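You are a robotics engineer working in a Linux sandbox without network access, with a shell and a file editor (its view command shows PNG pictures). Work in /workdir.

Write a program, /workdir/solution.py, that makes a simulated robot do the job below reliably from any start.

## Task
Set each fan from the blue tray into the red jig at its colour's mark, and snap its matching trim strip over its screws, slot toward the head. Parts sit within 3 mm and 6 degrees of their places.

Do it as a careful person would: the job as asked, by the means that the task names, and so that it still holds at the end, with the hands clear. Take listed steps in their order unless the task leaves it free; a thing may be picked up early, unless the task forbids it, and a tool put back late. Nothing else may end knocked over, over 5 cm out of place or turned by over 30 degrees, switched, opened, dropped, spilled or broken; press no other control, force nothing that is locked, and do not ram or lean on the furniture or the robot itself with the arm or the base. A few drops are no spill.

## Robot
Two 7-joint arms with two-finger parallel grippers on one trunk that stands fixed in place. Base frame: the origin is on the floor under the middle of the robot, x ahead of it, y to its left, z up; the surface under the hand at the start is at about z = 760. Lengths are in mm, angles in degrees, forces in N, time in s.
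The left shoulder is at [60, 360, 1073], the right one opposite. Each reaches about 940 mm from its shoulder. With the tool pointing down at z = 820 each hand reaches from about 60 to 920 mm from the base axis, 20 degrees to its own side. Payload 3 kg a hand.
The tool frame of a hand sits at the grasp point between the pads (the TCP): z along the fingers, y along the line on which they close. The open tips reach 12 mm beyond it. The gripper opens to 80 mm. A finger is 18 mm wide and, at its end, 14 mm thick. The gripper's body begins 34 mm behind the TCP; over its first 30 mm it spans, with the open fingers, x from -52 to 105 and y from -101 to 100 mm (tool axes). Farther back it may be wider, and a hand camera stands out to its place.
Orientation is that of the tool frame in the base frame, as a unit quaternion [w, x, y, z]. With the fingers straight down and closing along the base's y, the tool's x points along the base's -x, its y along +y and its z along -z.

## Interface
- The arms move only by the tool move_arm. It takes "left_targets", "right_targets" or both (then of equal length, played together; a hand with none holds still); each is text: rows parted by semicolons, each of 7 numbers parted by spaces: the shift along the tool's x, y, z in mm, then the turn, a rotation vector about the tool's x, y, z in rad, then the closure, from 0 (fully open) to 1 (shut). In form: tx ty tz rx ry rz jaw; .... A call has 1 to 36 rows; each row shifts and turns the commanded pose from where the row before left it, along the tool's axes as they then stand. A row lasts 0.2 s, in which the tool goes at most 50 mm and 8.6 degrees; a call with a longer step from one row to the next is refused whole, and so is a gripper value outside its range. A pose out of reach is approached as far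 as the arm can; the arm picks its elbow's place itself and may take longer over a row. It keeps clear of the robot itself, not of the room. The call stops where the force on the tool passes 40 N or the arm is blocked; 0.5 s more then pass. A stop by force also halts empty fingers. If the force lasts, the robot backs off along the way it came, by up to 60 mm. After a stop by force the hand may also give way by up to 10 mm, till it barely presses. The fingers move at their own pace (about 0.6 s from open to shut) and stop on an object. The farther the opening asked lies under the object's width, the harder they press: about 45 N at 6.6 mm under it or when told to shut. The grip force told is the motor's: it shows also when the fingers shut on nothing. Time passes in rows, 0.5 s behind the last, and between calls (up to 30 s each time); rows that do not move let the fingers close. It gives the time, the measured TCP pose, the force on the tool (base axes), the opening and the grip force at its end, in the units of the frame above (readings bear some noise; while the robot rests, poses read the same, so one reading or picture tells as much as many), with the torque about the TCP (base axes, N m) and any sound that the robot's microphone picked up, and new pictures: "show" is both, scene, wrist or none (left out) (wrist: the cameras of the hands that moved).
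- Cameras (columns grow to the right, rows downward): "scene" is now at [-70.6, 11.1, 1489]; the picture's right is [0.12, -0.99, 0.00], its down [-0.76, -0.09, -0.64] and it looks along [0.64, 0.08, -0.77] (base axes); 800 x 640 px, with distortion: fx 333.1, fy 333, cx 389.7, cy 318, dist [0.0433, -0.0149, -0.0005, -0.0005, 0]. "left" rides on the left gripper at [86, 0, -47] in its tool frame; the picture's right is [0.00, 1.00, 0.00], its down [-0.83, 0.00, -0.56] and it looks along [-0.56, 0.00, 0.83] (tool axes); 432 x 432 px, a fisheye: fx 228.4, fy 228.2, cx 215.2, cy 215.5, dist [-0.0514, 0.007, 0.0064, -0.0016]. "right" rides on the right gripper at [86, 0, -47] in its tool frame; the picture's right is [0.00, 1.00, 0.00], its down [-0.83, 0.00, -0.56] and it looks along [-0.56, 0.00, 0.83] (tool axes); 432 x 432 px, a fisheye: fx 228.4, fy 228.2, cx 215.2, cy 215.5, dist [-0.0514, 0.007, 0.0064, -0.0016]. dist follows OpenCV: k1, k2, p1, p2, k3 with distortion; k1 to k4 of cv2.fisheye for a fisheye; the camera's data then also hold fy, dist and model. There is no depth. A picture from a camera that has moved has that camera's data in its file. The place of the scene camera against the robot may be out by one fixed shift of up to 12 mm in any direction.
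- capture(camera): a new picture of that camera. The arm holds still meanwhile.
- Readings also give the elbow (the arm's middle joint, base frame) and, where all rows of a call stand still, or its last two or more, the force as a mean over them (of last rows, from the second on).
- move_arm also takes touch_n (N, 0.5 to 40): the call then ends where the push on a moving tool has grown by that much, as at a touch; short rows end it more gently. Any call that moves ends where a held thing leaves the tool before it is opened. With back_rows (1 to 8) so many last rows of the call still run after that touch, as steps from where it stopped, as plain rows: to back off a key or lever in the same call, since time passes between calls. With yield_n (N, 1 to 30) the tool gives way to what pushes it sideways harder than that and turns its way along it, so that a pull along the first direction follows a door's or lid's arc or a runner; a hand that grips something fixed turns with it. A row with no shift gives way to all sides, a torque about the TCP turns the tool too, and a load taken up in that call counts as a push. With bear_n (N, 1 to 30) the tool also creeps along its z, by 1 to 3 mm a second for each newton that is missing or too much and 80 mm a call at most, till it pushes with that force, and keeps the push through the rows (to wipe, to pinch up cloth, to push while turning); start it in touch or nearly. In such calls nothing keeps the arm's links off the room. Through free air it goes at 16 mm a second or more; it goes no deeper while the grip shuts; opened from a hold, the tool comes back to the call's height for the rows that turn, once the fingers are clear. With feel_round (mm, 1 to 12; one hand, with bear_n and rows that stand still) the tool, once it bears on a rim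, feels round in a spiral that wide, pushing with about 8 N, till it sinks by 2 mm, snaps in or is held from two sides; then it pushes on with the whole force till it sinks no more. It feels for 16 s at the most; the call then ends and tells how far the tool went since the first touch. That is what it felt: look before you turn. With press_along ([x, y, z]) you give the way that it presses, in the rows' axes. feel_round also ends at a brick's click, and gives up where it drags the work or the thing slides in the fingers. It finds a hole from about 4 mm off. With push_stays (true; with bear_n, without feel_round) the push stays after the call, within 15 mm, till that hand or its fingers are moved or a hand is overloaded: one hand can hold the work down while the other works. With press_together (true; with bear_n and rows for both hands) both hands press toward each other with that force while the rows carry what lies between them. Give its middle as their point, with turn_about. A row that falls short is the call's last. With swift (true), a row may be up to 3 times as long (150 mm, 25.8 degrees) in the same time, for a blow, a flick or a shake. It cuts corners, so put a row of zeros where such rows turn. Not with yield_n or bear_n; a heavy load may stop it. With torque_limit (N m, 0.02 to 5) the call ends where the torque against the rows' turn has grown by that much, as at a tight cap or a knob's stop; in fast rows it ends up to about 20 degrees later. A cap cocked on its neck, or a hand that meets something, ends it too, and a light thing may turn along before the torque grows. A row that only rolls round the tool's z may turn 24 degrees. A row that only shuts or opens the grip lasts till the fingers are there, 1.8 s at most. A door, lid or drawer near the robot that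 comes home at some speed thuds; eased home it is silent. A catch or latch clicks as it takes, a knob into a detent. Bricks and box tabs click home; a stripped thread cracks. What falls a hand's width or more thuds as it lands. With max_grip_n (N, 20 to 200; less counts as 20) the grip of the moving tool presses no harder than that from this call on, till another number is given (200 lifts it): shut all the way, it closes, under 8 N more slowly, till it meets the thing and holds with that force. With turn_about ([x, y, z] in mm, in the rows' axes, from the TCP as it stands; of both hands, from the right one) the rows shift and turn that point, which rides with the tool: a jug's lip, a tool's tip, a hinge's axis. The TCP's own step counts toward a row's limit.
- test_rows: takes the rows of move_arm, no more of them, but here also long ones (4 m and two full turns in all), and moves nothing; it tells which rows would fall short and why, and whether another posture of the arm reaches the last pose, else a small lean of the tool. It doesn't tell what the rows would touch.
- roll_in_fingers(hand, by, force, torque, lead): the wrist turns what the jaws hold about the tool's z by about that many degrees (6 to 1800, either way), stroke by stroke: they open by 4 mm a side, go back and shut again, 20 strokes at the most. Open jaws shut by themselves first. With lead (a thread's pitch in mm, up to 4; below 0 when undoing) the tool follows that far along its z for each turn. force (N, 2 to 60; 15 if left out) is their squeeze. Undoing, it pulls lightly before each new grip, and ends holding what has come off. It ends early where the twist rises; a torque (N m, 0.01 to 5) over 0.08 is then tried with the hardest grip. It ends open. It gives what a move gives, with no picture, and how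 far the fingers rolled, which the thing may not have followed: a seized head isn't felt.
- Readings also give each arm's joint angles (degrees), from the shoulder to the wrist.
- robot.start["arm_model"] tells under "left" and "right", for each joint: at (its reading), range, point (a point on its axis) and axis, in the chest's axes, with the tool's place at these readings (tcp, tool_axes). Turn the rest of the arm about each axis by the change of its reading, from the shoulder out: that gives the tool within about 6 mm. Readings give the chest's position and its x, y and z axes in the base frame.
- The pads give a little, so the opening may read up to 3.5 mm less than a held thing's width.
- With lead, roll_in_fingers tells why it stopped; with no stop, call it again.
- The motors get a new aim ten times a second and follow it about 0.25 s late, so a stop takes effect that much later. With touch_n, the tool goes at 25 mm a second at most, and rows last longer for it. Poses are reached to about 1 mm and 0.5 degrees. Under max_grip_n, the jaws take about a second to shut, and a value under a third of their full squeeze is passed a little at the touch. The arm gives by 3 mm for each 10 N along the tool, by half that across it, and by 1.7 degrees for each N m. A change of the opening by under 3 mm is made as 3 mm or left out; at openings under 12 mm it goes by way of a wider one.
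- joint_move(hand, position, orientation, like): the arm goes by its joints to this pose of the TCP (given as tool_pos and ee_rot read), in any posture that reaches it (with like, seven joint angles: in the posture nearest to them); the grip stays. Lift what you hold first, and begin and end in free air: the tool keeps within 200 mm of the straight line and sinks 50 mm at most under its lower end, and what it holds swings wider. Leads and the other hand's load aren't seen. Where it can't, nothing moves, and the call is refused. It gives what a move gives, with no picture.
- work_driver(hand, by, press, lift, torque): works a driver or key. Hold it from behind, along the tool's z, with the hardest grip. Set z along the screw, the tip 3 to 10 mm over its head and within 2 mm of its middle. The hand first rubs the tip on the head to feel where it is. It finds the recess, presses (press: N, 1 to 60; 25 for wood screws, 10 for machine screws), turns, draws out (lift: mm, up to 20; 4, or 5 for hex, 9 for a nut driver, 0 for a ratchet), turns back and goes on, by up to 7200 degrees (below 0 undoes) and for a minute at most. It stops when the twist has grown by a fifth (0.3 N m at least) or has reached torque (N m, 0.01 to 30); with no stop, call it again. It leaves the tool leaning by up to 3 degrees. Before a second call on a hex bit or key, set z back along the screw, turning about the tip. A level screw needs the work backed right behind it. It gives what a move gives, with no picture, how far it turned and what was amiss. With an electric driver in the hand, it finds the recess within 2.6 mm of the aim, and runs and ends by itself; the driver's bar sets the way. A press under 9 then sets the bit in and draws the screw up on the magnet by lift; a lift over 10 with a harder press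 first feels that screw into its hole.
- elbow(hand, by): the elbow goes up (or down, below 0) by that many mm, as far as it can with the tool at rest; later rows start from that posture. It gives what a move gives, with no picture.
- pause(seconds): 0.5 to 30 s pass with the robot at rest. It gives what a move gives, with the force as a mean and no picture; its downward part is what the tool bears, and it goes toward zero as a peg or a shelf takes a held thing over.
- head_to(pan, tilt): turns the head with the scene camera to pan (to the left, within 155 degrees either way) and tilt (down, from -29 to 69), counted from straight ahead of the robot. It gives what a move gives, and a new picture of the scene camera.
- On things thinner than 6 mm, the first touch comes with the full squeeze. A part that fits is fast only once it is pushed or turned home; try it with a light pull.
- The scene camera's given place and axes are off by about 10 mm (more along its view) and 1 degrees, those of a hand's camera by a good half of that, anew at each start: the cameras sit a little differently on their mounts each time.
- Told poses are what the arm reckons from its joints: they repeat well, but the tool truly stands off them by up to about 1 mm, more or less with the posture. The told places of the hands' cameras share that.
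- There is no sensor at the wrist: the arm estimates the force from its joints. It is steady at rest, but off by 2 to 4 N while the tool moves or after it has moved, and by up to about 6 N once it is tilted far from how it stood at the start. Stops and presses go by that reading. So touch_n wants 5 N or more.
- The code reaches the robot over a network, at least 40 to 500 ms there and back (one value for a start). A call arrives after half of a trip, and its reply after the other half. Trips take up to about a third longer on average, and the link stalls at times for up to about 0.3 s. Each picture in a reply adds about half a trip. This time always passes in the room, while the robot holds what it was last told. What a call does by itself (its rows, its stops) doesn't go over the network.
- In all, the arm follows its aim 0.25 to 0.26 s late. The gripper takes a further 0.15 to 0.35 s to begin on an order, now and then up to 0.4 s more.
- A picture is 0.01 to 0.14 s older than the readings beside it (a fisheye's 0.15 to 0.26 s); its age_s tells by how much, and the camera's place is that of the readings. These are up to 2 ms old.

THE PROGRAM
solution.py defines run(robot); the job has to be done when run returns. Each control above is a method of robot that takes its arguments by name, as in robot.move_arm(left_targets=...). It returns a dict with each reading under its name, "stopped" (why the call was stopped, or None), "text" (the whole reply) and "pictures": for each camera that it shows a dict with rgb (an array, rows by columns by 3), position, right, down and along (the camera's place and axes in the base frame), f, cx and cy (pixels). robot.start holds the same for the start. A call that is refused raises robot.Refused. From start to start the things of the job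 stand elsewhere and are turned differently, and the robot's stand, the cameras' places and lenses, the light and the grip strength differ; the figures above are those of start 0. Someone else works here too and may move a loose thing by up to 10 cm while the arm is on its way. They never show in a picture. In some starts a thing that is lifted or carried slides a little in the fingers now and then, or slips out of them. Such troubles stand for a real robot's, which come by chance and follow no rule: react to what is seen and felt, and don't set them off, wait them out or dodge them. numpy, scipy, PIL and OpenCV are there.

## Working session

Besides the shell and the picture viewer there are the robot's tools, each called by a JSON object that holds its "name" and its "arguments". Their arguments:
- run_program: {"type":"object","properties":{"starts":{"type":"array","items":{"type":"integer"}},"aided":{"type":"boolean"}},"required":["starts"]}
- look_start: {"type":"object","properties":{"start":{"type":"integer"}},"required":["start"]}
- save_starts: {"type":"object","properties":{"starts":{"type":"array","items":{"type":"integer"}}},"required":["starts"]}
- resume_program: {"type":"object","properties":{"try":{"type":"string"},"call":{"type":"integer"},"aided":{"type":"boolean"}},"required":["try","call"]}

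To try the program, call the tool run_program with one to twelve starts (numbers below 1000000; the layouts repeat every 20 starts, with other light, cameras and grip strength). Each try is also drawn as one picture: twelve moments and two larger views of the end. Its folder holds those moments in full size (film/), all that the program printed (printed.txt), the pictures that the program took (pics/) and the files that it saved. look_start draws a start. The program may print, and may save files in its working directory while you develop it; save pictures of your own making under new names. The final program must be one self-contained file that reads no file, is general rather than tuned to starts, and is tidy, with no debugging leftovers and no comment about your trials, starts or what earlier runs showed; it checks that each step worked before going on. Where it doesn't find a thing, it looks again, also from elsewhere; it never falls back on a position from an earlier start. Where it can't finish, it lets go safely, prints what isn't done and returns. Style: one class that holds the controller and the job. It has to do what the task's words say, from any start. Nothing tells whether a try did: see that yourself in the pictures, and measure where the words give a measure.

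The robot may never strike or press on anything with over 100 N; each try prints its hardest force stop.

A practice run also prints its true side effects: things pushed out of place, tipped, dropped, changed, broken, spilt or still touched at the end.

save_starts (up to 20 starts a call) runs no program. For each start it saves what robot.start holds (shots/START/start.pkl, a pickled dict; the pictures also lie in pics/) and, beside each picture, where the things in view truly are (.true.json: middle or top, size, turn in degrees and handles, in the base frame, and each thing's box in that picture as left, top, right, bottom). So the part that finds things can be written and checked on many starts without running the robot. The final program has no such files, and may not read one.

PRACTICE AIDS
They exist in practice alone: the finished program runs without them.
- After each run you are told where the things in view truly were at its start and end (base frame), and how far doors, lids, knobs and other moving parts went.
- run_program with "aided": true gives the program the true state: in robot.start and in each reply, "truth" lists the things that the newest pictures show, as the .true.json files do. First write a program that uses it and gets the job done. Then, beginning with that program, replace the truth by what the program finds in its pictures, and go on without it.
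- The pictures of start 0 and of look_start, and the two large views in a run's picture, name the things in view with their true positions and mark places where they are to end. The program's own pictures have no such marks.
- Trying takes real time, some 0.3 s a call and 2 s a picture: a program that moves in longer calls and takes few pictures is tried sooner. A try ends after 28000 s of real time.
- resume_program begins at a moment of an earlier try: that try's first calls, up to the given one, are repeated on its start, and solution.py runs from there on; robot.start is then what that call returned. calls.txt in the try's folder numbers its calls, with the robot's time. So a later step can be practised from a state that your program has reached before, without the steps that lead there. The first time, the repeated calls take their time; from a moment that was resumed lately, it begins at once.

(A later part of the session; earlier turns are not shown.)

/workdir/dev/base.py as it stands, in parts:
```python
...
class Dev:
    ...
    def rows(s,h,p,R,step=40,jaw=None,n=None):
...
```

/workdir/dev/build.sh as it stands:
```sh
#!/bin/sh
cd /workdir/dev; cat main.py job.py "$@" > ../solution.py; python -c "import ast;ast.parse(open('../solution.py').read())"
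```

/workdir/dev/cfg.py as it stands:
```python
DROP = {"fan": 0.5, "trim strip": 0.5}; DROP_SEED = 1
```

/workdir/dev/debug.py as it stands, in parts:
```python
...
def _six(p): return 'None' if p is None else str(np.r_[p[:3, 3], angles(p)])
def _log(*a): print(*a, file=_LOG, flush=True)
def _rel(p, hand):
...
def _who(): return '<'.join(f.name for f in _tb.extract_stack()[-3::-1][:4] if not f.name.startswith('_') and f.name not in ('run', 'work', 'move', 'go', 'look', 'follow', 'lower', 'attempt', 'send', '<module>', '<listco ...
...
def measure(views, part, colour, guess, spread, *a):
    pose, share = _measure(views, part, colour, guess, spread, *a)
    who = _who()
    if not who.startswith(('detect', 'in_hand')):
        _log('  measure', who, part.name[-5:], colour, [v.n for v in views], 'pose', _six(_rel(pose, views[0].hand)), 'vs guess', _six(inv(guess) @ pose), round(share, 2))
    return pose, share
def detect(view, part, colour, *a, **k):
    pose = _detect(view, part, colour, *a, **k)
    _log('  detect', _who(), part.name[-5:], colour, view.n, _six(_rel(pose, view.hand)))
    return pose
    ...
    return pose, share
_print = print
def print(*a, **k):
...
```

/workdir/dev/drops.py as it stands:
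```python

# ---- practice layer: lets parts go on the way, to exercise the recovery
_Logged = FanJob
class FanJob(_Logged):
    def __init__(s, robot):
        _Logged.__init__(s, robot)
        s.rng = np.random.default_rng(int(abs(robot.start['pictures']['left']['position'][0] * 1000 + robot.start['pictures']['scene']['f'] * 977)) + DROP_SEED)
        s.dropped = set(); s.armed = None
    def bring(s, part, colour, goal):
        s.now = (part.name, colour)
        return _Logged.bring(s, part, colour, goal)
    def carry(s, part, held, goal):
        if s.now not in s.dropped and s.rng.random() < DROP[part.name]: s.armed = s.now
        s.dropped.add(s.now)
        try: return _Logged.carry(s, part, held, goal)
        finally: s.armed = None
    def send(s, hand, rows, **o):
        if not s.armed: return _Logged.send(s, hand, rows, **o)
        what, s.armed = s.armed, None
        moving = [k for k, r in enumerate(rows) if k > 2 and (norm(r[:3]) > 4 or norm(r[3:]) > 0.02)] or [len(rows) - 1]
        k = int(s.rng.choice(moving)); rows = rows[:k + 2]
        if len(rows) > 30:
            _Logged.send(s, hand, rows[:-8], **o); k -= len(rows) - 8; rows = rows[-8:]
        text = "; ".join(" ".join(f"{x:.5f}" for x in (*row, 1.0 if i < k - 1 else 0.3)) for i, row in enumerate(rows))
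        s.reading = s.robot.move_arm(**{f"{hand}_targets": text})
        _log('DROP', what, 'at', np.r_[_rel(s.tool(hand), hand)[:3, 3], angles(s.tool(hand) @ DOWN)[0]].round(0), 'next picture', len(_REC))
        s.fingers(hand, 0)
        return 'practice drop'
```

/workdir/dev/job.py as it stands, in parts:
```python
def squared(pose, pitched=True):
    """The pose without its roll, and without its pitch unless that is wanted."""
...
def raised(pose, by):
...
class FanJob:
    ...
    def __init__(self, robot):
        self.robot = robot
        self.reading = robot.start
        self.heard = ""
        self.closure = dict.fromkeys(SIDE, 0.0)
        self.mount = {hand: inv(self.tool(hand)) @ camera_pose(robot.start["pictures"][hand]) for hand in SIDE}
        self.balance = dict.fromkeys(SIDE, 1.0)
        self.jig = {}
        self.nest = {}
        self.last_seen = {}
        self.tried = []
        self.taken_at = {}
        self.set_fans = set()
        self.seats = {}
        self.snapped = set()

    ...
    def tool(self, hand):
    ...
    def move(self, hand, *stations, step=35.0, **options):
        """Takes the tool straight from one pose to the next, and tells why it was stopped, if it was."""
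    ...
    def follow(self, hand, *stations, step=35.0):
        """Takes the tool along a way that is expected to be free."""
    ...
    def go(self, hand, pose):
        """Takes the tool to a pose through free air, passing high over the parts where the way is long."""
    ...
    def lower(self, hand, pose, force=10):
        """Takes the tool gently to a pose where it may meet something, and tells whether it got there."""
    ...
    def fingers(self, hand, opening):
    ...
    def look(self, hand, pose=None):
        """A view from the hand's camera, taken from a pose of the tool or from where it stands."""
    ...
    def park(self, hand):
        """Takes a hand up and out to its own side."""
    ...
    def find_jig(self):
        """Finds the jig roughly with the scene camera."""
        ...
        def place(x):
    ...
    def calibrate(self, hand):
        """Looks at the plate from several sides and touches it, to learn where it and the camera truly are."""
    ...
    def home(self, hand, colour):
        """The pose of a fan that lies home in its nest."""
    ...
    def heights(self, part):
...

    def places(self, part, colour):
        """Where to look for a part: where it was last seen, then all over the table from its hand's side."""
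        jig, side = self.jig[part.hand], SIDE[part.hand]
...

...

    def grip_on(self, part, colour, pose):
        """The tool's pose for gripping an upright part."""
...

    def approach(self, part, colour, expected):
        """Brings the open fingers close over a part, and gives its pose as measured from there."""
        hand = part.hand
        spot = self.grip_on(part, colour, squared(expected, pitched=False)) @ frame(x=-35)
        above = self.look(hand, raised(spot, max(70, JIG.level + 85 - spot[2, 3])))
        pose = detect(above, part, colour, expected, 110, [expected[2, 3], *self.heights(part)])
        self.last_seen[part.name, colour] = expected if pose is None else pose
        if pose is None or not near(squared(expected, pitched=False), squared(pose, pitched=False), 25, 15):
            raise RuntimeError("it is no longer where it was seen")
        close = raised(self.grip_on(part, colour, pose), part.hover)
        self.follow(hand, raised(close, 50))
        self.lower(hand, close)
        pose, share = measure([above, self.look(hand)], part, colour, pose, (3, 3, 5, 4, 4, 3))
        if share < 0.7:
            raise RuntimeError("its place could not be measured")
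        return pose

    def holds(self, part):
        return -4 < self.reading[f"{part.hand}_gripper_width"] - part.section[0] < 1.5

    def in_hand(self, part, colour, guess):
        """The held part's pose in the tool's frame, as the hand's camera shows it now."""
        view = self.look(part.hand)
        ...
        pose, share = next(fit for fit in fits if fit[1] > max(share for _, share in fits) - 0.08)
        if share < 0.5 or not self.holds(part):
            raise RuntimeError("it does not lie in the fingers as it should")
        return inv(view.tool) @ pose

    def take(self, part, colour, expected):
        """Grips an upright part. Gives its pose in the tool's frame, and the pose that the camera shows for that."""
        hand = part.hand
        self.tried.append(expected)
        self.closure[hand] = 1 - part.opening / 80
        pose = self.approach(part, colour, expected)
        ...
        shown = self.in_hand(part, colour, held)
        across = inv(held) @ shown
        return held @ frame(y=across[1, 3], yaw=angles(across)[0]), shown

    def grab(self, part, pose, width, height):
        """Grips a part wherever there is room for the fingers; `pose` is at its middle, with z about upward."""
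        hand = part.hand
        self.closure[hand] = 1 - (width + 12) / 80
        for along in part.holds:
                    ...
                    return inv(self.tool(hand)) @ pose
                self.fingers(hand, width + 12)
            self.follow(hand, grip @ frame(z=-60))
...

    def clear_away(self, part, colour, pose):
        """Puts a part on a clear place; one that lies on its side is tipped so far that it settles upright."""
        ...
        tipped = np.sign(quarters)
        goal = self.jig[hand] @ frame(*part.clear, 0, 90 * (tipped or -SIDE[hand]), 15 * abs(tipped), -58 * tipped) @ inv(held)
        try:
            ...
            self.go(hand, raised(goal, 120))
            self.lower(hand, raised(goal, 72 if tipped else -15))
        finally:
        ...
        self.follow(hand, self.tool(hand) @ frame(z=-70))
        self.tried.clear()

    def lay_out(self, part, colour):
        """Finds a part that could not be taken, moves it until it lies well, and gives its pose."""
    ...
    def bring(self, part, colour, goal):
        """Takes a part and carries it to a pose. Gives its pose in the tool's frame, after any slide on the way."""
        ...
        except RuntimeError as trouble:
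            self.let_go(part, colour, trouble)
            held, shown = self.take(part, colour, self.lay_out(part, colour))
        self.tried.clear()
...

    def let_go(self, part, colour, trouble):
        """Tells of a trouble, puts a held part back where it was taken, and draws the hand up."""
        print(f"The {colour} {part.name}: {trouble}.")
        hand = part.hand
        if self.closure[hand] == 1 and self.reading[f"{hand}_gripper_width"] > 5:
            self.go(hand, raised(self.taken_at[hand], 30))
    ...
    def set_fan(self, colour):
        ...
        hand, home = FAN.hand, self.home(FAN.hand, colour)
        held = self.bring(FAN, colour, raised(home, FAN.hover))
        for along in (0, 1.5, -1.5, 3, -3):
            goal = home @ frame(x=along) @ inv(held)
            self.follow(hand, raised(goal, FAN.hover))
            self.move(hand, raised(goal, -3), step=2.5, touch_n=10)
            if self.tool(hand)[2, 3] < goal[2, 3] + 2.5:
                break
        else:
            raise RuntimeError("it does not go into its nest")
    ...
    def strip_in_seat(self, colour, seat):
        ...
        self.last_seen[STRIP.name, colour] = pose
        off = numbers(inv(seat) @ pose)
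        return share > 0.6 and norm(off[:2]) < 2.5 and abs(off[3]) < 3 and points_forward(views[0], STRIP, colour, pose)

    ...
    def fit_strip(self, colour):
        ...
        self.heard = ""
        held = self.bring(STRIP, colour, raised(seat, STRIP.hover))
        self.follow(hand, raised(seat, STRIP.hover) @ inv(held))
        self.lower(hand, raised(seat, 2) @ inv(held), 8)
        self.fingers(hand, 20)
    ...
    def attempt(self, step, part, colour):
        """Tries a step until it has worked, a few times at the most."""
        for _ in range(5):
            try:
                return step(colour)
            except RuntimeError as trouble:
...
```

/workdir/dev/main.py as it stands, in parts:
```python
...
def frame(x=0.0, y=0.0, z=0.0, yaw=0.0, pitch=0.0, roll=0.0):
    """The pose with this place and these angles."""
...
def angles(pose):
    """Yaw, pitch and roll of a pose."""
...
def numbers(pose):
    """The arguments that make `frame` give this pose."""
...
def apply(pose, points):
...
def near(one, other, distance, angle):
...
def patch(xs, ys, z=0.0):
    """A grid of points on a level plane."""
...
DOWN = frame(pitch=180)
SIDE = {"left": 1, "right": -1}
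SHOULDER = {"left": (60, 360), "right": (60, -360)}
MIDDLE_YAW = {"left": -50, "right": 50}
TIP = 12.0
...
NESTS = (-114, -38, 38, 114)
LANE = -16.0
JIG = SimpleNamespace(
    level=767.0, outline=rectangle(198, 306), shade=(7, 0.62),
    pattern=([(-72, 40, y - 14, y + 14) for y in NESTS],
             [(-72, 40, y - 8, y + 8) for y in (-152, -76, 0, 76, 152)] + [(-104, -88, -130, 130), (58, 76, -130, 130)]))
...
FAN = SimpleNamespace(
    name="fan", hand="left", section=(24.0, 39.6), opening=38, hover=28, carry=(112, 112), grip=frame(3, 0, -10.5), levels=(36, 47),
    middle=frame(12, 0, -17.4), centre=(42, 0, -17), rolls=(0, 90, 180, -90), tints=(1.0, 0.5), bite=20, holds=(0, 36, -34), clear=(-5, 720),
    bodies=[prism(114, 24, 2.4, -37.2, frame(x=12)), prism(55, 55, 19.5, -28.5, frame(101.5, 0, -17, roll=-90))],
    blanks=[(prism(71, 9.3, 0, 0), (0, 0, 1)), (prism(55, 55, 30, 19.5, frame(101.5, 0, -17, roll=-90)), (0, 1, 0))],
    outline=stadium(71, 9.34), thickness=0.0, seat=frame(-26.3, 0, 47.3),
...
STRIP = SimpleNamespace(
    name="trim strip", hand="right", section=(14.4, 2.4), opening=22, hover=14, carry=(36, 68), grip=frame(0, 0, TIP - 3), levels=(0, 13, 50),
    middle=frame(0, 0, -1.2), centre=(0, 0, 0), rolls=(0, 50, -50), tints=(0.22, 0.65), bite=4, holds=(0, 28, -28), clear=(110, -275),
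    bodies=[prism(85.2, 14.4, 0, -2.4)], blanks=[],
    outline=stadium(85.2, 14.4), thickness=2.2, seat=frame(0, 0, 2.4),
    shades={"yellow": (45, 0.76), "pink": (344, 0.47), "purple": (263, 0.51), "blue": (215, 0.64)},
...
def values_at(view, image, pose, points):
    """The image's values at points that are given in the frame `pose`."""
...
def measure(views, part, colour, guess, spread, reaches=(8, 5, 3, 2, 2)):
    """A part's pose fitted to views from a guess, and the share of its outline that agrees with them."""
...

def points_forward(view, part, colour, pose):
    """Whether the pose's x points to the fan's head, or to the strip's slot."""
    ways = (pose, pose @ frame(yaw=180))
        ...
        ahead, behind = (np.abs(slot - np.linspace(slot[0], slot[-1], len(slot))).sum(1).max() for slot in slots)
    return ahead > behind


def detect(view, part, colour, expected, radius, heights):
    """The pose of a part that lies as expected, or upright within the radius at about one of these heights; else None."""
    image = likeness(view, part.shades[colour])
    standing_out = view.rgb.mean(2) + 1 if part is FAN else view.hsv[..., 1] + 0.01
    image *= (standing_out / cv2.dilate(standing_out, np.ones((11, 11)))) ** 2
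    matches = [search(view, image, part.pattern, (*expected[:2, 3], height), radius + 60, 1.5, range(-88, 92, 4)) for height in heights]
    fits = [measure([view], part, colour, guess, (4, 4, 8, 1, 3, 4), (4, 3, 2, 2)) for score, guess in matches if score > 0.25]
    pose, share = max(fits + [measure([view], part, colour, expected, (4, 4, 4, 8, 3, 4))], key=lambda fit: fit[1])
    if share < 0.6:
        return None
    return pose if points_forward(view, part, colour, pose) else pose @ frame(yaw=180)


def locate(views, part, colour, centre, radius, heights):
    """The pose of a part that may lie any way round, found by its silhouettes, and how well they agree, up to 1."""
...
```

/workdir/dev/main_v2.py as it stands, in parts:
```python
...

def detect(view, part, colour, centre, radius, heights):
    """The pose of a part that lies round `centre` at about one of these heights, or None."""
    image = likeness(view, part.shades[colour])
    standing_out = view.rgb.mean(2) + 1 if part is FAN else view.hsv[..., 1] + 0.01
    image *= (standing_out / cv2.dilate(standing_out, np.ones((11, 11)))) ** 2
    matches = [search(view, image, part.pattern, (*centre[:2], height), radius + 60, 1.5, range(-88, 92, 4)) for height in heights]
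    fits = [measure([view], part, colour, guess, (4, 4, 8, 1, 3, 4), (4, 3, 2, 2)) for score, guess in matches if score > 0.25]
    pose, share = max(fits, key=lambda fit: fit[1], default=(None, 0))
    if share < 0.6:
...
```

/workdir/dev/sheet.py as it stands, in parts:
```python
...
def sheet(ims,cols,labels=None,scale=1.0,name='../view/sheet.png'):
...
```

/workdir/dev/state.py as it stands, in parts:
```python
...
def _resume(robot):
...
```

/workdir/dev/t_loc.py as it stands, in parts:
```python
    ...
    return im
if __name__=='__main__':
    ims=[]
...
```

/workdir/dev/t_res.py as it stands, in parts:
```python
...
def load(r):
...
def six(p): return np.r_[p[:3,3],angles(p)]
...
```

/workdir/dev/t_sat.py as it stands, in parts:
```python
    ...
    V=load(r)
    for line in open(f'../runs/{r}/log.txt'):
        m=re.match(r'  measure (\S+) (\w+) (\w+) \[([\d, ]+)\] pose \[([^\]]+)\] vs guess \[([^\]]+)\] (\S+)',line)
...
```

```bash
cd /workdir/dev; python - <<'E'
m=open('main.py').read()
m=m.replace('''def detect(view, part, colour, expected, radius, heights):
    """The pose of a part that lies as expected, or upright within the radius at about one of these heights; else None."""
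''','''def detect(view, part, colour, centre, radius, heights):
    """The pose of a part that lies upright round `centre` at about one of these heights, or None."""
''')
m=m.replace("(*expected[:2, 3], height)","(*centre[:2], height)")
m=m.replace("max(fits + [measure([view], part, colour, expected, (4, 4, 4, 8, 3, 4))], key=lambda fit: fit[1])","max(fits, key=lambda fit: fit[1], default=(None, 0))")
m=m.replace('''    if share < 0.6:
        return None
    return pose if points_forward(view, part, colour, pose) else pose @ frame(yaw=180)
''','''    return headed(view, part, colour, pose) if share > 0.6 else None
''')
m=m.replace('''def points_forward(view, part, colour, pose):
    """Whether the pose's x points to the fan's head, or to the strip's slot."""''','''def headed(view, part, colour, pose):
    """The pose or its reverse, whichever points with its x to the fan's head or to the strip's slot."""''')
m=m.replace("    return ahead > behind\n","    return ways[int(behind > ahead)]\n")
m=m.replace("carry=(112, 112)","carry=(75, 112)").replace("hover=14, carry=(36, 68)","hover=11, carry=(36, 61)").replace("holds=(0, 28, -28)","holds=(0, -15, 15, -30, 30)")
open('main.py','w').write(m)

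j=open('job.py').read()
j=j.replace("        self.tried = []\n","        self.awkward = set()\n")
a=j.index('    def places(');b=j.index('    def grip_on(')
j=j[:a]+'''    def places(self, part):
        """Places to look at, all over the table, beginning on the side where the part is kept."""
        return [self.jig[part.hand] @ frame(ahead, aside * SIDE[part.hand]) for aside in (320, 110, 530, -100) for ahead in (0, 170)]

    def look_down(self, hand, place, ahead, aside, height):
        return self.look(hand, frame(place[0] + ahead, place[1] + aside, self.jig[hand][2, 3] + height) @ DOWN)

    def survey(self, part, colour):
        """The pose of a part that lies where it is kept, or None."""
        centre = self.places(part)[0][:3, 3]
        return detect(self.look_down(part.hand, centre, 0, 0, 210), part, colour, centre, 200, self.heights(part))

    def find(self, part, colour):
        """The pose of a part, wherever and however it lies."""
        hand, level = part.hand, self.jig[part.hand][2, 3]
        known = [self.last_seen[part.name, colour]] if (part.name, colour) in self.last_seen else []
        for pose in known + self.places(part):
            for height, radius in ((200, 150), (135, 50)):
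                centre = np.r_[apply(pose, part.centre)[:2], level + 25]
                views = [self.look_down(hand, centre, ahead, aside, height) for ahead, aside in ((25, -75), (25, 75), (70, 0))]
                pose, share = locate(views, part, colour, centre, radius, (level - 5, level + 80))
                if share < 0.4:
                    break
            else:
                fitted, agreeing = measure(views, part, colour, pose, (3, 3, 3, 15, 4, 3))
                if agreeing > 0.5 and abs(angles(fitted)[2]) < 45:
                    pose = headed(views[-1], part, colour, fitted)
                if max(share, agreeing) > 0.6:
                    self.last_seen[part.name, colour] = pose
                    return pose
        raise RuntimeError("it is not in sight")

'''+j[b:]
a=j.index('    def approach(');b=j.index('    def holds(')
j=j[:a]+'''    def approach(self, part, colour, expected):
        """Brings the open fingers close over a part, and gives its pose as measured from there."""
        hand = part.hand
        self.last_seen[part.name, colour] = expected
        spot = self.grip_on(part, colour, squared(expected, pitched=False)) @ frame(x=-35)
        above = self.look(hand, raised(spot, max(70, JIG.level + 85 - spot[2, 3])))
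        pose = detect(above, part, colour, expected[:3, 3], 40, [expected[2, 3], *self.heights(part)])
        if pose is None or not near(expected, pose, 20, 15):
            pose, share = measure([above], part, colour, expected, (2, 2, 2, 2, 2, 2))
            if share < 0.6:
                raise RuntimeError("it is no longer where it was seen")
        self.awkward.add((part.name, colour))
        close = raised(self.grip_on(part, colour, pose), part.hover + 3)
        self.follow(hand, raised(close, 45))
        self.lower(hand, close)
        pose, share = measure([above, self.look(hand)], part, colour, pose, (3, 3, 5, 1, 4, 3))
        if share < 0.7:
            raise RuntimeError("its place could not be measured")
        return pose

'''+j[b:]
j=j.replace("        self.tried.append(expected)\n","")
j=j.replace('''        across = inv(held) @ shown
''','''        across = inv(held) @ shown
        self.awkward.discard((part.name, colour))
''')
j=j.replace("        self.tried.clear()\n\n    def lay_out","        self.awkward.discard((part.name, colour))\n\n    def lay_out")
j=j.replace("(width + 12) / 80","(width + room) / 80").replace("self.fingers(hand, width + 12)","self.fingers(hand, width + room)")
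j=j.replace('''z about upward."""
        hand = part.hand
''','''z about upward."""
        hand, room = part.hand, part.opening - part.section[0]
''')
a=j.index('    def lay_out(');b=j.index('    def let_go(')
j=j[:a]+'''    def pick(self, part, colour):
        """Finds a part and takes it, first laying it out afresh where it lies awkwardly. Gives what `take` gives."""
        pose = None if (part.name, colour) in self.last_seen else self.survey(part, colour)
        for _ in range(4):
            if pose is None:
                pose = self.find(part, colour)
            if np.abs(angles(pose)[1:]).max() < 9 and (part.name, colour) not in self.awkward:
                return self.take(part, colour, pose)
            self.clear_away(part, colour, pose)
            pose = None
        raise RuntimeError("it does not come to lie upright")

    def crosswise(self, part, held, y, z):
        """The pose of a held part in the lane that runs along the row of nests."""
        return self.jig[part.hand] @ frame(LANE, y, z, -90 * SIDE[part.hand] + 180 * (held[0, 0] > 0))

    def carry(self, part, colour, held, goal):
        """Carries a held part to a pose, end first and no higher than the fans ask for, so that it cannot fall far."""
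        hand = part.hand
        here = self.tool(hand) @ held
        (_, y0, z0), (_, y1, z1) = apply(inv(self.jig[hand]), [here[:3, 3], goal[:3, 3]])
        clear_to = min((self.nest[other] for other in self.set_fans), default=NESTS[-1] + 76) - CLEARANCE
        first, last = max(part.carry[int(y0 > clear_to)], z0 + 22), max(part.carry[int(y1 > clear_to)], z1)
        step_at = np.clip(clear_to, *sorted((y0, y1)))
        lane = [self.crosswise(part, held, y, z) for y, z in ((y0, first), (step_at, first), (step_at, last), (y1, last))]
        stations = [raised(here, first - z0), *(lane if abs(y1 - y0) > 30 else [raised(goal, max(first, last) - z1)]), raised(goal, last - z1), goal]
        try:
            self.follow(hand, *(station @ inv(held) for station in stations), step=25)
        finally:
            self.last_seen[part.name, colour] = self.tool(hand) @ held

    def after_slide(self, part, colour, held, shown):
        """The held part's pose in the tool's frame, corrected if the camera shows that it has slid since it was taken."""
        now = self.in_hand(part, colour, shown)
        before, after = (apply(inv(self.mount[part.hand]) @ pose, part.outline[0]) for pose in (shown, now))
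        swing = norm(np.cross(before, after), axis=1) / (norm(before, axis=1) * norm(after, axis=1))
        return held @ inv(shown) @ now if np.degrees(swing.max()) > 0.6 else held

'''+j[b:]
j=j.replace('''        held = self.bring(FAN, colour, raised(home, FAN.hover))
        for along in (0, 1.5, -1.5, 3, -3):
            goal = home @ frame(x=along) @ inv(held)
            self.follow(hand, raised(goal, FAN.hover))
            self.move(hand, raised(goal, -3), step=2.5, touch_n=10)
            if self.tool(hand)[2, 3] < goal[2, 3] + 2.5:
                break
        else:''','''        held, shown = self.pick(FAN, colour)
        self.carry(FAN, colour, held, raised(home, FAN.hover))
        for along in (0, 1.5, -1.5, 3, -3):
            goal = home @ frame(x=along) @ inv(self.after_slide(FAN, colour, held, shown))
            self.follow(hand, raised(goal, FAN.hover))
            self.move(hand, raised(goal, -3), step=2.5, touch_n=10)
            if self.tool(hand)[2, 3] < goal[2, 3] + 2.5:
                break
            self.follow(hand, raised(goal, FAN.hover))
        else:''')
j=j.replace('''        held = self.bring(STRIP, colour, raised(seat, STRIP.hover))
        self.follow(hand, raised(seat, STRIP.hover) @ inv(held))
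''','''        held, shown = self.pick(STRIP, colour)
        self.carry(STRIP, colour, held, self.crosswise(STRIP, held, self.nest[colour] - CLEARANCE - 2, STRIP.carry[0]))
        held = self.after_slide(STRIP, colour, held, shown)
        self.carry(STRIP, colour, held, raised(seat, STRIP.hover))
''')
j=j.replace('''        off = numbers(inv(seat) @ pose)
        return share > 0.6 and norm(off[:2]) < 2.5 and abs(off[3]) < 3 and points_forward(views[0], STRIP, colour, pose)''','''        off = numbers(inv(seat) @ headed(views[0], STRIP, colour, pose))
        return share > 0.6 and norm(off[:2]) < 2.5 and abs(off[3]) < 3''')
j=j.replace("for _ in range(5):\n            try:\n                return step","for _ in range(7):\n            try:\n                return step")
open('job.py','w').write(j)
m=open('main.py').read()
m=m.replace("LANE = -16.0\n","LANE = -16.0\nCLEARANCE = 66.0\n")
open('main.py','w').write(m)
open('drops.py','w').write('''
# ---- practice layer: lets parts go on the way, to exercise the recovery
_Logged = FanJob
class FanJob(_Logged):
    def __init__(s, robot):
        _Logged.__init__(s, robot)
        s.rng = np.random.default_rng(int(abs(robot.start['pictures']['left']['position'][0] * 1000 + robot.start['pictures']['scene']['f'] * 977)) + DROP_SEED)
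        s.dropped = {}; s.armed = None
    def carry(s, part, colour, held, goal):
        key = part.name, colour
        if key not in s.dropped: s.dropped[key] = (int(s.rng.integers(2)) if part is STRIP else 0) if s.rng.random() < DROP[part.name] else -1
        if s.dropped[key] == 0: s.armed = key
        s.dropped[key] -= 1
        try: return _Logged.carry(s, part, colour, held, goal)
        finally: s.armed = None
    def send(s, hand, rows, **o):
        if not s.armed: return _Logged.send(s, hand, rows, **o)
        what, s.armed = s.armed, None
        moving = [k for k, r in enumerate(rows) if k > 1 and (norm(r[:3]) > 4 or norm(r[3:]) > 0.02)] or [len(rows) - 1]
        weight = np.array([1 if norm(rows[k][:3]) < 8 else 3 for k in moving], float)
        k = int(s.rng.choice(moving, p=weight / weight.sum())); rows = rows[:k + 2]
        if len(rows) > 30:
            _Logged.send(s, hand, rows[:-8], **o); k -= len(rows) - 8; rows = rows[-8:]
        text = "; ".join(" ".join(f"{x:.5f}" for x in (*row, 1.0 if i < k - 1 else 0.3)) for i, row in enumerate(rows))
        s.reading = s.robot.move_arm(**{f"{hand}_targets": text})
        _log('DROP', what, 'at', np.r_[_rel(s.tool(hand), hand)[:3, 3], angles(s.tool(hand) @ DOWN)[0]].round(0), 'next picture', len(_REC))
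        s.fingers(hand, 0)
        return 'practice drop'
''')
E
grep -n "blue" ../runs/013_start47/log.txt | grep locate | sed -n 3,4p | cut -c1-120; grep -n -A3 "locate fan blue \[92" ../runs/013_start47/log.txt | cut -c1-150; sed -n 1,3p ../runs/013_start47/calls.txt | cut -c1-200; wc -l ../runs/013_start47/calls.txt
```

```text
345:  locate fan blue [89, 90, 91] round [ -5. 748.  25.] 150 [  15.59  680.11    2.6    84.44   -4.78 -178.27] 0.87
352:  locate fan blue [92, 93, 94] round [ 20. 720.  25.] 50 [  16.66  680.05    1.1    84.06   -4.25 -179.93] 0.86
352:  locate fan blue [92, 93, 94] round [ 20. 720.  25.] 50 [  16.66  680.05    1.1    84.06   -4.25 -179.93] 0.86
353-#274 t=715.0 l  [ 17.8 685.1  91. ] F=[-0.2, 0.2, 0.1] w=35.8 err [ 0.5 -0.3  0.   0.   0.1 -0.1]  
354-#275 t=719.3 l  [ 17.9 689.7  30. ] F=[-0.3, -0.7, -0.9] w=35.8 err [ 0.2 -0.1 -1.1  0.   0.1 -0.1]  
355-#276 t=721.4 l fingers<grab<clear_away [ 17.9 689.5  30.1] F=[0.1, -0.6, 0.4] w=23.8   
1 2.3 s move_arm
2 4.8 s move_arm
3 6.2 s pause
1010 ../runs/013_start47/calls.txt
```

```bash
cd /workdir/dev; python - <<'E'
j=open('job.py').read()
j=j.replace('''        clear_to = min((self.nest[other] for other in self.set_fans), default=NESTS[-1] + 76) - CLEARANCE
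''','''        clear_to = self.clear_to()
''')
j=j.replace('''    def carry(self''','''    def clear_to(self):
        """How far to the left a part may be carried along the lane before it comes near a fan."""
        return min((self.nest[colour] for colour in self.set_fans), default=NESTS[-1] + 76) - 66

    def carry(self''')
j=j.replace("self.nest[colour] - CLEARANCE - 2","self.clear_to() - 2")
j=j.replace('''    def clear_away(self, part, colour, pose):''','''    def clear_away(self, part, colour, pose, tip=58, dip=15, height=72):''').replace("15 * abs(tipped), -58 * tipped","dip * abs(tipped), -tip * tipped").replace("72 if tipped","height if tipped")
open('job.py','w').write(j)
m=open('main.py').read()
m=m.replace("CLEARANCE = 66.0\n","")
open('main.py','w').write(m)
E
python state.py 013_start47 > st.py
cat > exp_tip.py <<'E'
def run(robot):
    j = _resume(robot)
    j.last_seen['fan', 'blue'] = j.jig['left'] @ frame(17, 680, 1, 84, -4, 180)
    try:
        pose = j.find(FAN, 'blue')
        for tip, dip, height, bite in [(75, 15, 92, 20), (75, 15, 92, 20), (75, 15, 92, 28), (75, 15, 92, 28), (68, 20, 85, 28), (68, 20, 85, 28), (58, 15, 72, 28), (58, 15, 72, 28), (80, 25, 100, 20), (80, 25, 100, 20)]:
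            before = angles(pose)[2]
            odd = round(before / 90) % 2
            FAN.bite = 20 if odd else bite
            if abs(before) < 45: pose = pose @ FAN.middle @ frame(roll=180) @ inv(FAN.middle)
            j.clear_away(FAN, 'blue', pose, tip, dip, height)
            pose = j.find(FAN, 'blue')
            print('tip', tip, dip, height, FAN.bite, round(before), '->', numbers(inv(j.jig['left']) @ pose).round())
    finally: _pk.dump(_REC, open('log.pkl', 'wb'))
E
./build.sh debug.py st.py exp_tip.py; awk '$2>690 && $2<716' ../runs/013_start47/calls.txt | tail -8
```

```text
368 701.2 s capture
369 703.4 s move_arm
370 704.8 s pause
371 705.2 s capture
372 707.2 s move_arm
373 708.6 s pause
374 709.0 s capture
375 715.0 s move_arm
```

{"name": "resume_program", "arguments": {"try": "013_start47", "call": 373}}

```text
start 47: the program ran to its end; ended at 1334 s after 282 calls; force stops 0; side effects: none; picture: runs/014_start47/film.png
truly, at the start (base frame, mm): pink tray fan middle [571.0, 328.0, 789.0], turned 1.0 degrees; blue tray fan middle [567.0, 476.0, 789.0], turned 1.0 degrees; yellow tray fan middle [573.0, 254.0, 789.0], turned 1.0 degrees; purple tray fan middle [569.0, 402.0, 789.0], turned 1.0 degrees; pink trim strip middle [545.0, -253.0, 777.0], turned 0.0 degrees; blue trim strip middle [545.0, -341.0, 777.0], turned 0.0 degrees; yellow trim strip middle [545.0, -209.0, 777.0], turned 0.0 degrees; purple trim strip middle [545.0, -297.0, 777.0], turned 0.0 degrees; fan tray middle [571.0, 365.0, 767.0], turned -89.0 degrees; trim strip middle [765.0, 315.0, 801.0], turned 0.0 degrees; carton flap middle [827.0, -110.0, 950.0], turned to -0.0 degrees (shut 0.0, open 150.0); finished hand fan middle [776.0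, 315.0, 783.0], turned 0.0 degrees; trim strip middle [765.0, 140.0, 801.0], turned 0.0 degrees; fan head middle [864.0, 315.0, 788.0], turned to 0.0 degrees (shut 0.0, open 80.0); fan carton middle [830.0, -110.0, 855.0], turned -90.0 degrees; finished hand fan middle [776.0, 140.0, 783.0], turned 0.0 degrees
truly, at the end (base frame, mm): pink tray fan middle [568.0, 114.0, 797.0], turned 0.0 degrees; blue tray fan middle [546.0, 758.0, 785.0], turned -71.0 degrees; yellow tray fan middle [573.0, 254.0, 789.0], turned 1.0 degrees; purple tray fan middle [569.0, 402.0, 789.0], turned 1.0 degrees; pink trim strip middle [531.0, 53.0, 776.0], turned 79.0 degrees; blue trim strip middle [545.0, -341.0, 777.0], turned 0.0 degrees; yellow trim strip middle [545.0, -209.0, 777.0], turned 0.0 degrees; purple trim strip middle [545.0, -297.0, 777.0], turned 0.0 degrees; direction switch middle [694.0, 811.0, 780.0], slid to -0.0 (shut 0.0, open 8.0); electric screwdriver middle [714.0, 852.0, 779.0], turned -85.0 degrees; start lever middle [743.0, 853.0, 779.0], turned to -0.0 degrees (shut 0.0, open 6.0); driver bit middle [703.0, 989.0, 777.0], turned to -0.0 degrees (shut 0.0, open 360.0); battery cell middle [812.0, 564.0, 771.0], turned -158.0 degrees; screwless hand fan middle [878.0, 892.0, 784.0], turned -12.0 degrees; handle shell middle [817.0, 550.0, 766.0], turned -68.0 degrees; fan impeller middle [944.0, 845.0, 789.0], turned to -0.0 degrees (shut 0.0, open 360.0)
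truly, parts that move: carton flap turns from 0 (shut) to 150 (open) degrees: -0 at the start, -0 to 125 on the way, -0 at the end; fan head turns from 0 (shut) to 80 (open) degrees: 0 at the start, 0 to 40 on the way, 40 at the end; carton flap turns from 0 (shut) to 150 (open) degrees: -0 at the start, -0 to -0 on the way, -0 at the end; carton flap turns from 0 (shut) to 150 (open) degrees: 125 at the start, 125 to 125 on the way, 125 at the end; top pedestal drawer slides from 0 (shut) to 455 (open) mm: 0 at the start, 0 to 0 on the way, 0 at the end; fan head turns from 0 (shut) to 80 (open) degrees: 0 at the start, 0 to 0 on the way, 0 at the end; fan head turns from 0 (shut) to 80 (open) degrees: 0 at the start, 0 to 0 on the way, 0 at the end; start lever turns from 0 (shut) to 6 (open) degrees: -0 at the start, -0 to -0 on the way, -0 at the end
tip 75 15 92 20 180 -> [  38.  672.    3.   91.   -3. -179.]
tip 75 15 92 20 -180 -> [ 40. 767.   2. -92.  -3. 177.]
tip 75 15 92 28 178 -> [ -39.  655.    1.   58.   -4. -179.]
tip 75 15 92 28 -179 -> [-118.  754.   13.  -37.   -9.  -91.]
tip 68 20 85 20 -91 -> [-49. 764.  34. -79.  -3.  -4.]
tip 68 20 85 28 -4 -> [-57. 671.  33.  49.  -3.   3.]
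tip 58 15 72 28 2 -> [  9. 762.  34. -79.  -3.  -3.]
tip 58 15 72 28 -3 -> [  7. 773.  33. -82.  -3.  -5.]
tip 80 25 100 20 -5 -> [-93. 682.  14.  59.  -9. -88.]
tip 80 25 100 20 -89 -> [ -4. 804.  12. -72.  -9. -93.]
```

```bash
cd /workdir/dev; cat > t_up.py <<'E'
from t_loc import *
import re
def rect(v,pose,k=5):
    g=patch(np.arange(-50,50,1/k),np.arange(-12,12,1/k))
    return np.clip(values_at(v,v.rgb,pose,g),0,255).transpose(1,0,2)
if __name__=='__main__':
    ims=[];lab=[]
    for r,c in (('013_start50','blue'),('013_start46','yellow'),('013_start46','pink'),('013_start51','yellow'),('013_start47','pink')):
        L=[l for l in open(f'../runs/{r}/log.txt') if l.startswith(f'  locate strip {c}') and ' 50 [' in l][:2]
        for l in L[:1]:
            m=re.match(r'  locate +\w+ \w+ \[(.*?)\] round .*\] 50 \[(.*)\] (.*)',l)
            V=views(r,[int(x) for x in m[1].split(',')]);J=V[0].jig;p=J@frame(*map(float,m[2].split()))
            q,s=measure(V,STRIP,c,p,(3,3,3,15,4,3))
            print(r,c,six(inv(J)@p),m[3],six(inv(J)@q),round(s,2))
            for v in V: ims.append(255*(rect(v,q)/255)**.7);lab.append(r[-2:])
    R=pickle.load(open('../runs/013_start50/log.pkl','rb'))
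    V=views('013_start50',[121]);p=detect(V[0],STRIP,'blue',apply(V[0].jig,(-65,7,5)),40,V[0].jig[2,3]+np.array([0,5,10]));print(p)
    if p is not None: ims.append(255*(rect(V[0],p)/255)**.7);lab.append('x')
    sheet(ims,3,lab)
E
python t_up.py; grep -l "upside" ../runs/*/log.txt 2>/dev/null; grep -h "held thing left" ../runs/009*/log.txt | cut -c1-120; grep -c "held thing left" ../runs/009*/log.txt
```

```text
013_start50 blue [ -60.38  272.03  122.79 -169.88   24.     -7.79] 0.62 [ -56.34  272.49  121.79 -170.8    24.43   -4.52] 0.05
013_start46 pink [-16.14  15.62  14.38  97.03  -5.17  11.5 ] 0.76 [-16.82  16.37  16.    96.93  -5.69   4.79] 0.93
013_start51 yellow [-15.55 -98.26  15.17 -89.57  -2.91 -19.58] 0.73 [-15.54 -97.74  14.38 -90.15  -4.92  -2.38] 0.93
013_start47 pink [-14.62  53.79  14.54  90.45   1.93   5.96] 0.78 [-14.51  53.53  14.7   90.46   3.97   4.36] 0.88
[[ -0.99  -0.11   0.04 528.42]
 [  0.11  -0.99  -0.    10.77]
 [  0.04   0.     1.   765.78]
 [  0.     0.     0.     1.  ]]
#60 t=96.3 l bring [-25.6 141.3 119.9] F=[-1.1, -0.6, 0.0] w=0.0 err [-2.1 27.7  0.1  0.2 -1.   0.2] stopped in row 7 (l
#215 t=360.1 r bring [-20.5 -88.2 118. ] F=[1.8, 0.7, 1.1] w=0.0 err [   5.2 -125.    -1.2   -0.     0.    -0.3] stopped
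../runs/009_start2/log.txt:0
../runs/009_start21/log.txt:0
../runs/009_start23/log.txt:0
../runs/009_start24/log.txt:0
../runs/009_start25/log.txt:1
../runs/009_start26/log.txt:0
../runs/009_start27/log.txt:1
../runs/009_start28/log.txt:0
```

View /workdir/view/sheet.png

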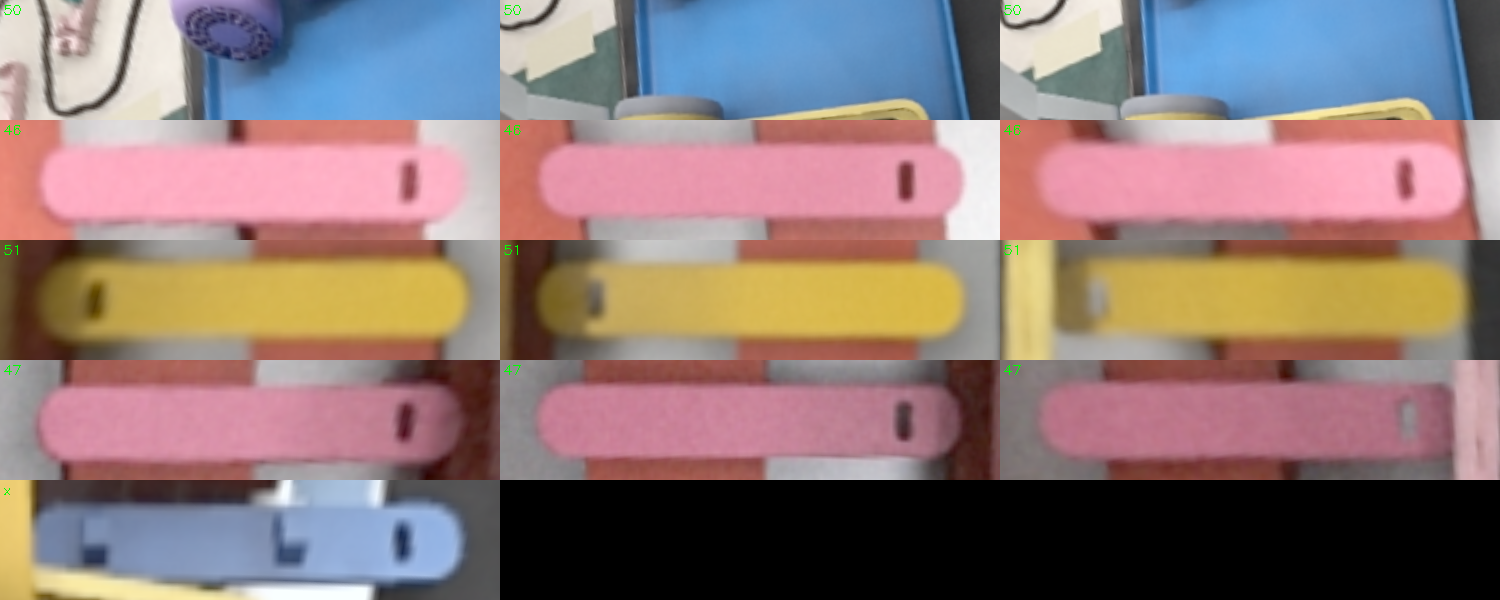

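```bash
cd /workdir/dev; python - <<'E'
m=open('main.py').read()
m=m.replace("holds=(0, 36, -34)","holds=(-9, -36, 40)")
m+='''

def identify(views, part, colour, centre, radius, heights):
    """The pose of a part that lies round `centre`: by its outline where that shows, else by its silhouettes; or None."""
    located, share = locate(views, part, colour, centre, radius, (heights[0] - 40, heights[-1] + 35))
    guesses = [located] + [detect(view, part, colour, centre, radius, heights) for view in views]
    fits = [measure(views, part, colour, guess, (5, 5, 5, 15, 6, 4), (10, 6, 4, 3, 2, 2)) for guess in guesses if guess is not None]
    pose, agreeing = max(fits, key=lambda fit: fit[1])
    if agreeing > 0.5:
        return headed(views[-1], part, colour, pose)
    return located if share > (0.5 if part is FAN else 0.7) else None
'''
open('main.py','w').write(m)

j=open('job.py').read()
j=j.replace(", tip=58, dip=15, height=72):","):").replace("dip * abs(tipped), -tip * tipped","15 * abs(tipped), -58 * tipped").replace("height if tipped","72 if tipped")
a=j.index("        for pose in known + self.places(part):");b=j.index("        raise RuntimeError(\"it is not in sight\")")
j=j[:a]+'''        for pose in known + self.places(part):
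            for height, radius in ((190, 150), (135, 50)):
                centre = np.r_[apply(pose, part.centre)[:2], level + 25]
                views = [self.look_down(hand, centre, ahead, aside, height) for ahead, aside in ((25, -70), (25, 70), (70, 0))]
                pose = identify(views, part, colour, centre, radius, self.heights(part))
                if pose is None:
                    break
            else:
                self.last_seen[part.name, colour] = pose
                return pose
'''+j[b:]
a=j.index("    def clear_away(");b=j.index("    def pick(")
j=j[:a]+'''    def clear_away(self, part, colour, pose):
        """Puts a part on a clear place; one that lies on its side is tipped so far that it settles upright."""
        hand = part.hand
        quarters = round(angles(pose)[2] / 90) if part is FAN else 0
        lying = numbers(pose @ part.middle @ frame(roll=-90 * quarters))
        lying[4:] = np.clip(lying[4:], -25, 25)
        held = self.grab(part, frame(*lying), *np.roll(part.section, quarters))
        self.awkward.discard((part.name, colour))
        self.move(hand, raised(self.tool(hand), 40), step=4, touch_n=20)
        if abs(quarters) == 2:
            return self.turn_over(part, colour, held)
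        goal = self.jig[hand] @ frame(*part.clear, 0, 90 * (quarters or -SIDE[hand]), 15 * abs(quarters), -58 * quarters) @ inv(held)
        try:
            self.go(hand, raised(goal, 120))
            self.lower(hand, raised(goal, 72 if quarters else -15))
        finally:
            self.last_seen[part.name, colour] = self.tool(hand) @ held @ inv(part.middle)
        self.fingers(hand, 80 if quarters else part.opening)
        self.follow(hand, self.tool(hand) @ frame(z=-70))

    def turn_over(self, part, colour, held):
        """Passes an upside-down part to the other hand, which takes it from behind and lays it down the right way up."""
        giver, taker = part.hand, OTHER[part.hand]
        width, height = part.section
        self.go(giver, self.jig[giver] @ frame(z=200, roll=-90 * SIDE[giver]) @ DOWN)
        along = next(x for x in part.holds if abs(x - inv(held)[0, 3]) > 24)
        hold = frame(along, 0, height / 2 + TIP - part.bite - 3, 180 * (held[0, 0] > 0)) @ DOWN
        grip = self.jig[taker] @ inv(self.jig[giver]) @ self.tool(giver) @ held @ frame(roll=180) @ hold
        rest = self.home(taker, colour) if part is FAN else self.crosswise(taker, hold, self.nest[colour], 57)
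        self.taken_at[taker] = rest @ part.middle @ hold
        self.closure[taker] = 1 - (width + 20) / 80
        try:
            self.go(taker, grip @ frame(z=-70))
            self.lower(taker, grip)
            self.fingers(taker, 0)
            if not self.holds(taker, part):
                raise RuntimeError("the other hand did not get hold of it")
            self.fingers(giver, width + 20)
            self.last_seen[part.name, colour] = rest
            self.follow(giver, self.tool(giver) @ frame(z=-70))
            self.park(giver)
        finally:
            self.let_go(taker)
            self.park(taker)

'''+j[b:]
j=j.replace('''    def holds(self, part):
        return -4 < self.reading[f"{part.hand}_gripper_width"] - part.section[0] < 1.5''','''    def holds(self, hand, part):
        return -4 < self.reading[f"{hand}_gripper_width"] - part.section[0] < 1.5''').replace("self.holds(part)","self.holds(part.hand, part)")
j=j.replace('''    def crosswise(self, part, held, y, z):''','''    def crosswise(self, hand, held, y, z):''').replace("return self.jig[part.hand] @ frame(LANE, y, z, -90 * SIDE[part.hand] + 180","return self.jig[hand] @ frame(LANE, y, z, -90 * SIDE[hand] + 180").replace("self.crosswise(part, held","self.crosswise(hand, held").replace("self.crosswise(STRIP, held","self.crosswise(hand, held")
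j=j.replace('''    def let_go(self, part, colour, trouble):
        """Tells of a trouble, puts a held part back where it was taken, and draws the hand up."""
        print(f"The {colour} {part.name}: {trouble}.")
        hand = part.hand
''','''    def let_go(self, hand):
        """Puts what a hand holds down where it was taken, and draws the hand up."""
''')
j=j.replace('''                self.let_go(part, colour, trouble)
''','''                print(f"The {colour} {part.name}: {trouble}.")
                self.let_go(part.hand)
''')
open('job.py','w').write(j)
m=open('main.py').read()
m=m.replace('''SHOULDER =''','''OTHER = {"left": "right", "right": "left"}
SHOULDER =''')
open('main.py','w').write(m)
d=open('debug.py').read()
d=d.replace("not who.startswith(('detect', 'in_hand'))","not who.startswith(('detect', 'in_hand', 'identify'))").replace("    _log('  detect', _who()","    if not _who().startswith('identify'): _log('  detect', _who()")
d=d.replace("_print = print","""_identify = identify
def identify(views, part, colour, centre, radius, heights):
    pose = _identify(views, part, colour, centre, radius, heights)
    _log('  identify', part.name[-5:], colour, [v.n for v in views], 'round', apply(inv(_JOB[0].jig[part.hand]), centre).round(), radius, _six(_rel(pose, part.hand)))
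    return pose
_print = print""")
open('debug.py','w').write(d)
E
cat > exp_flip.py <<'E'
def run(robot):
    j = FanJob(robot)
    try:
        j.find_jig(); j.park('left'); j.calibrate('right'); j.park('right'); j.calibrate('left')
        for colour in EXP:
            held, shown = j.pick(FAN, colour)
            if colour == EXP[0]:
                j.turn_over(FAN, colour, held @ FAN.middle)
                print('fan', numbers(inv(j.jig['left']) @ j.find(FAN, colour)).round())
            else: j.let_go('left')
            j.attempt(j.set_fan, FAN, colour); j.park('left')
            for k in range(2):
                held, shown = j.pick(STRIP, colour)
                _log('SAMPLE', colour, k % 2, len(_REC) - 1, list(numbers(j.tool('right') @ shown).round(2)))
                j.turn_over(STRIP, colour, held @ STRIP.middle)
            j.attempt(j.fit_strip, STRIP, colour); j.park('right')
    except RuntimeError as e: print('stop', e)
    finally: _pk.dump(_REC, open('log.pkl', 'wb'))
E
echo 'EXP = ["pink", "blue", "yellow", "purple"]' > cfg.py; ./build.sh debug.py cfg.py exp_flip.py
```

```text
(no output)
```

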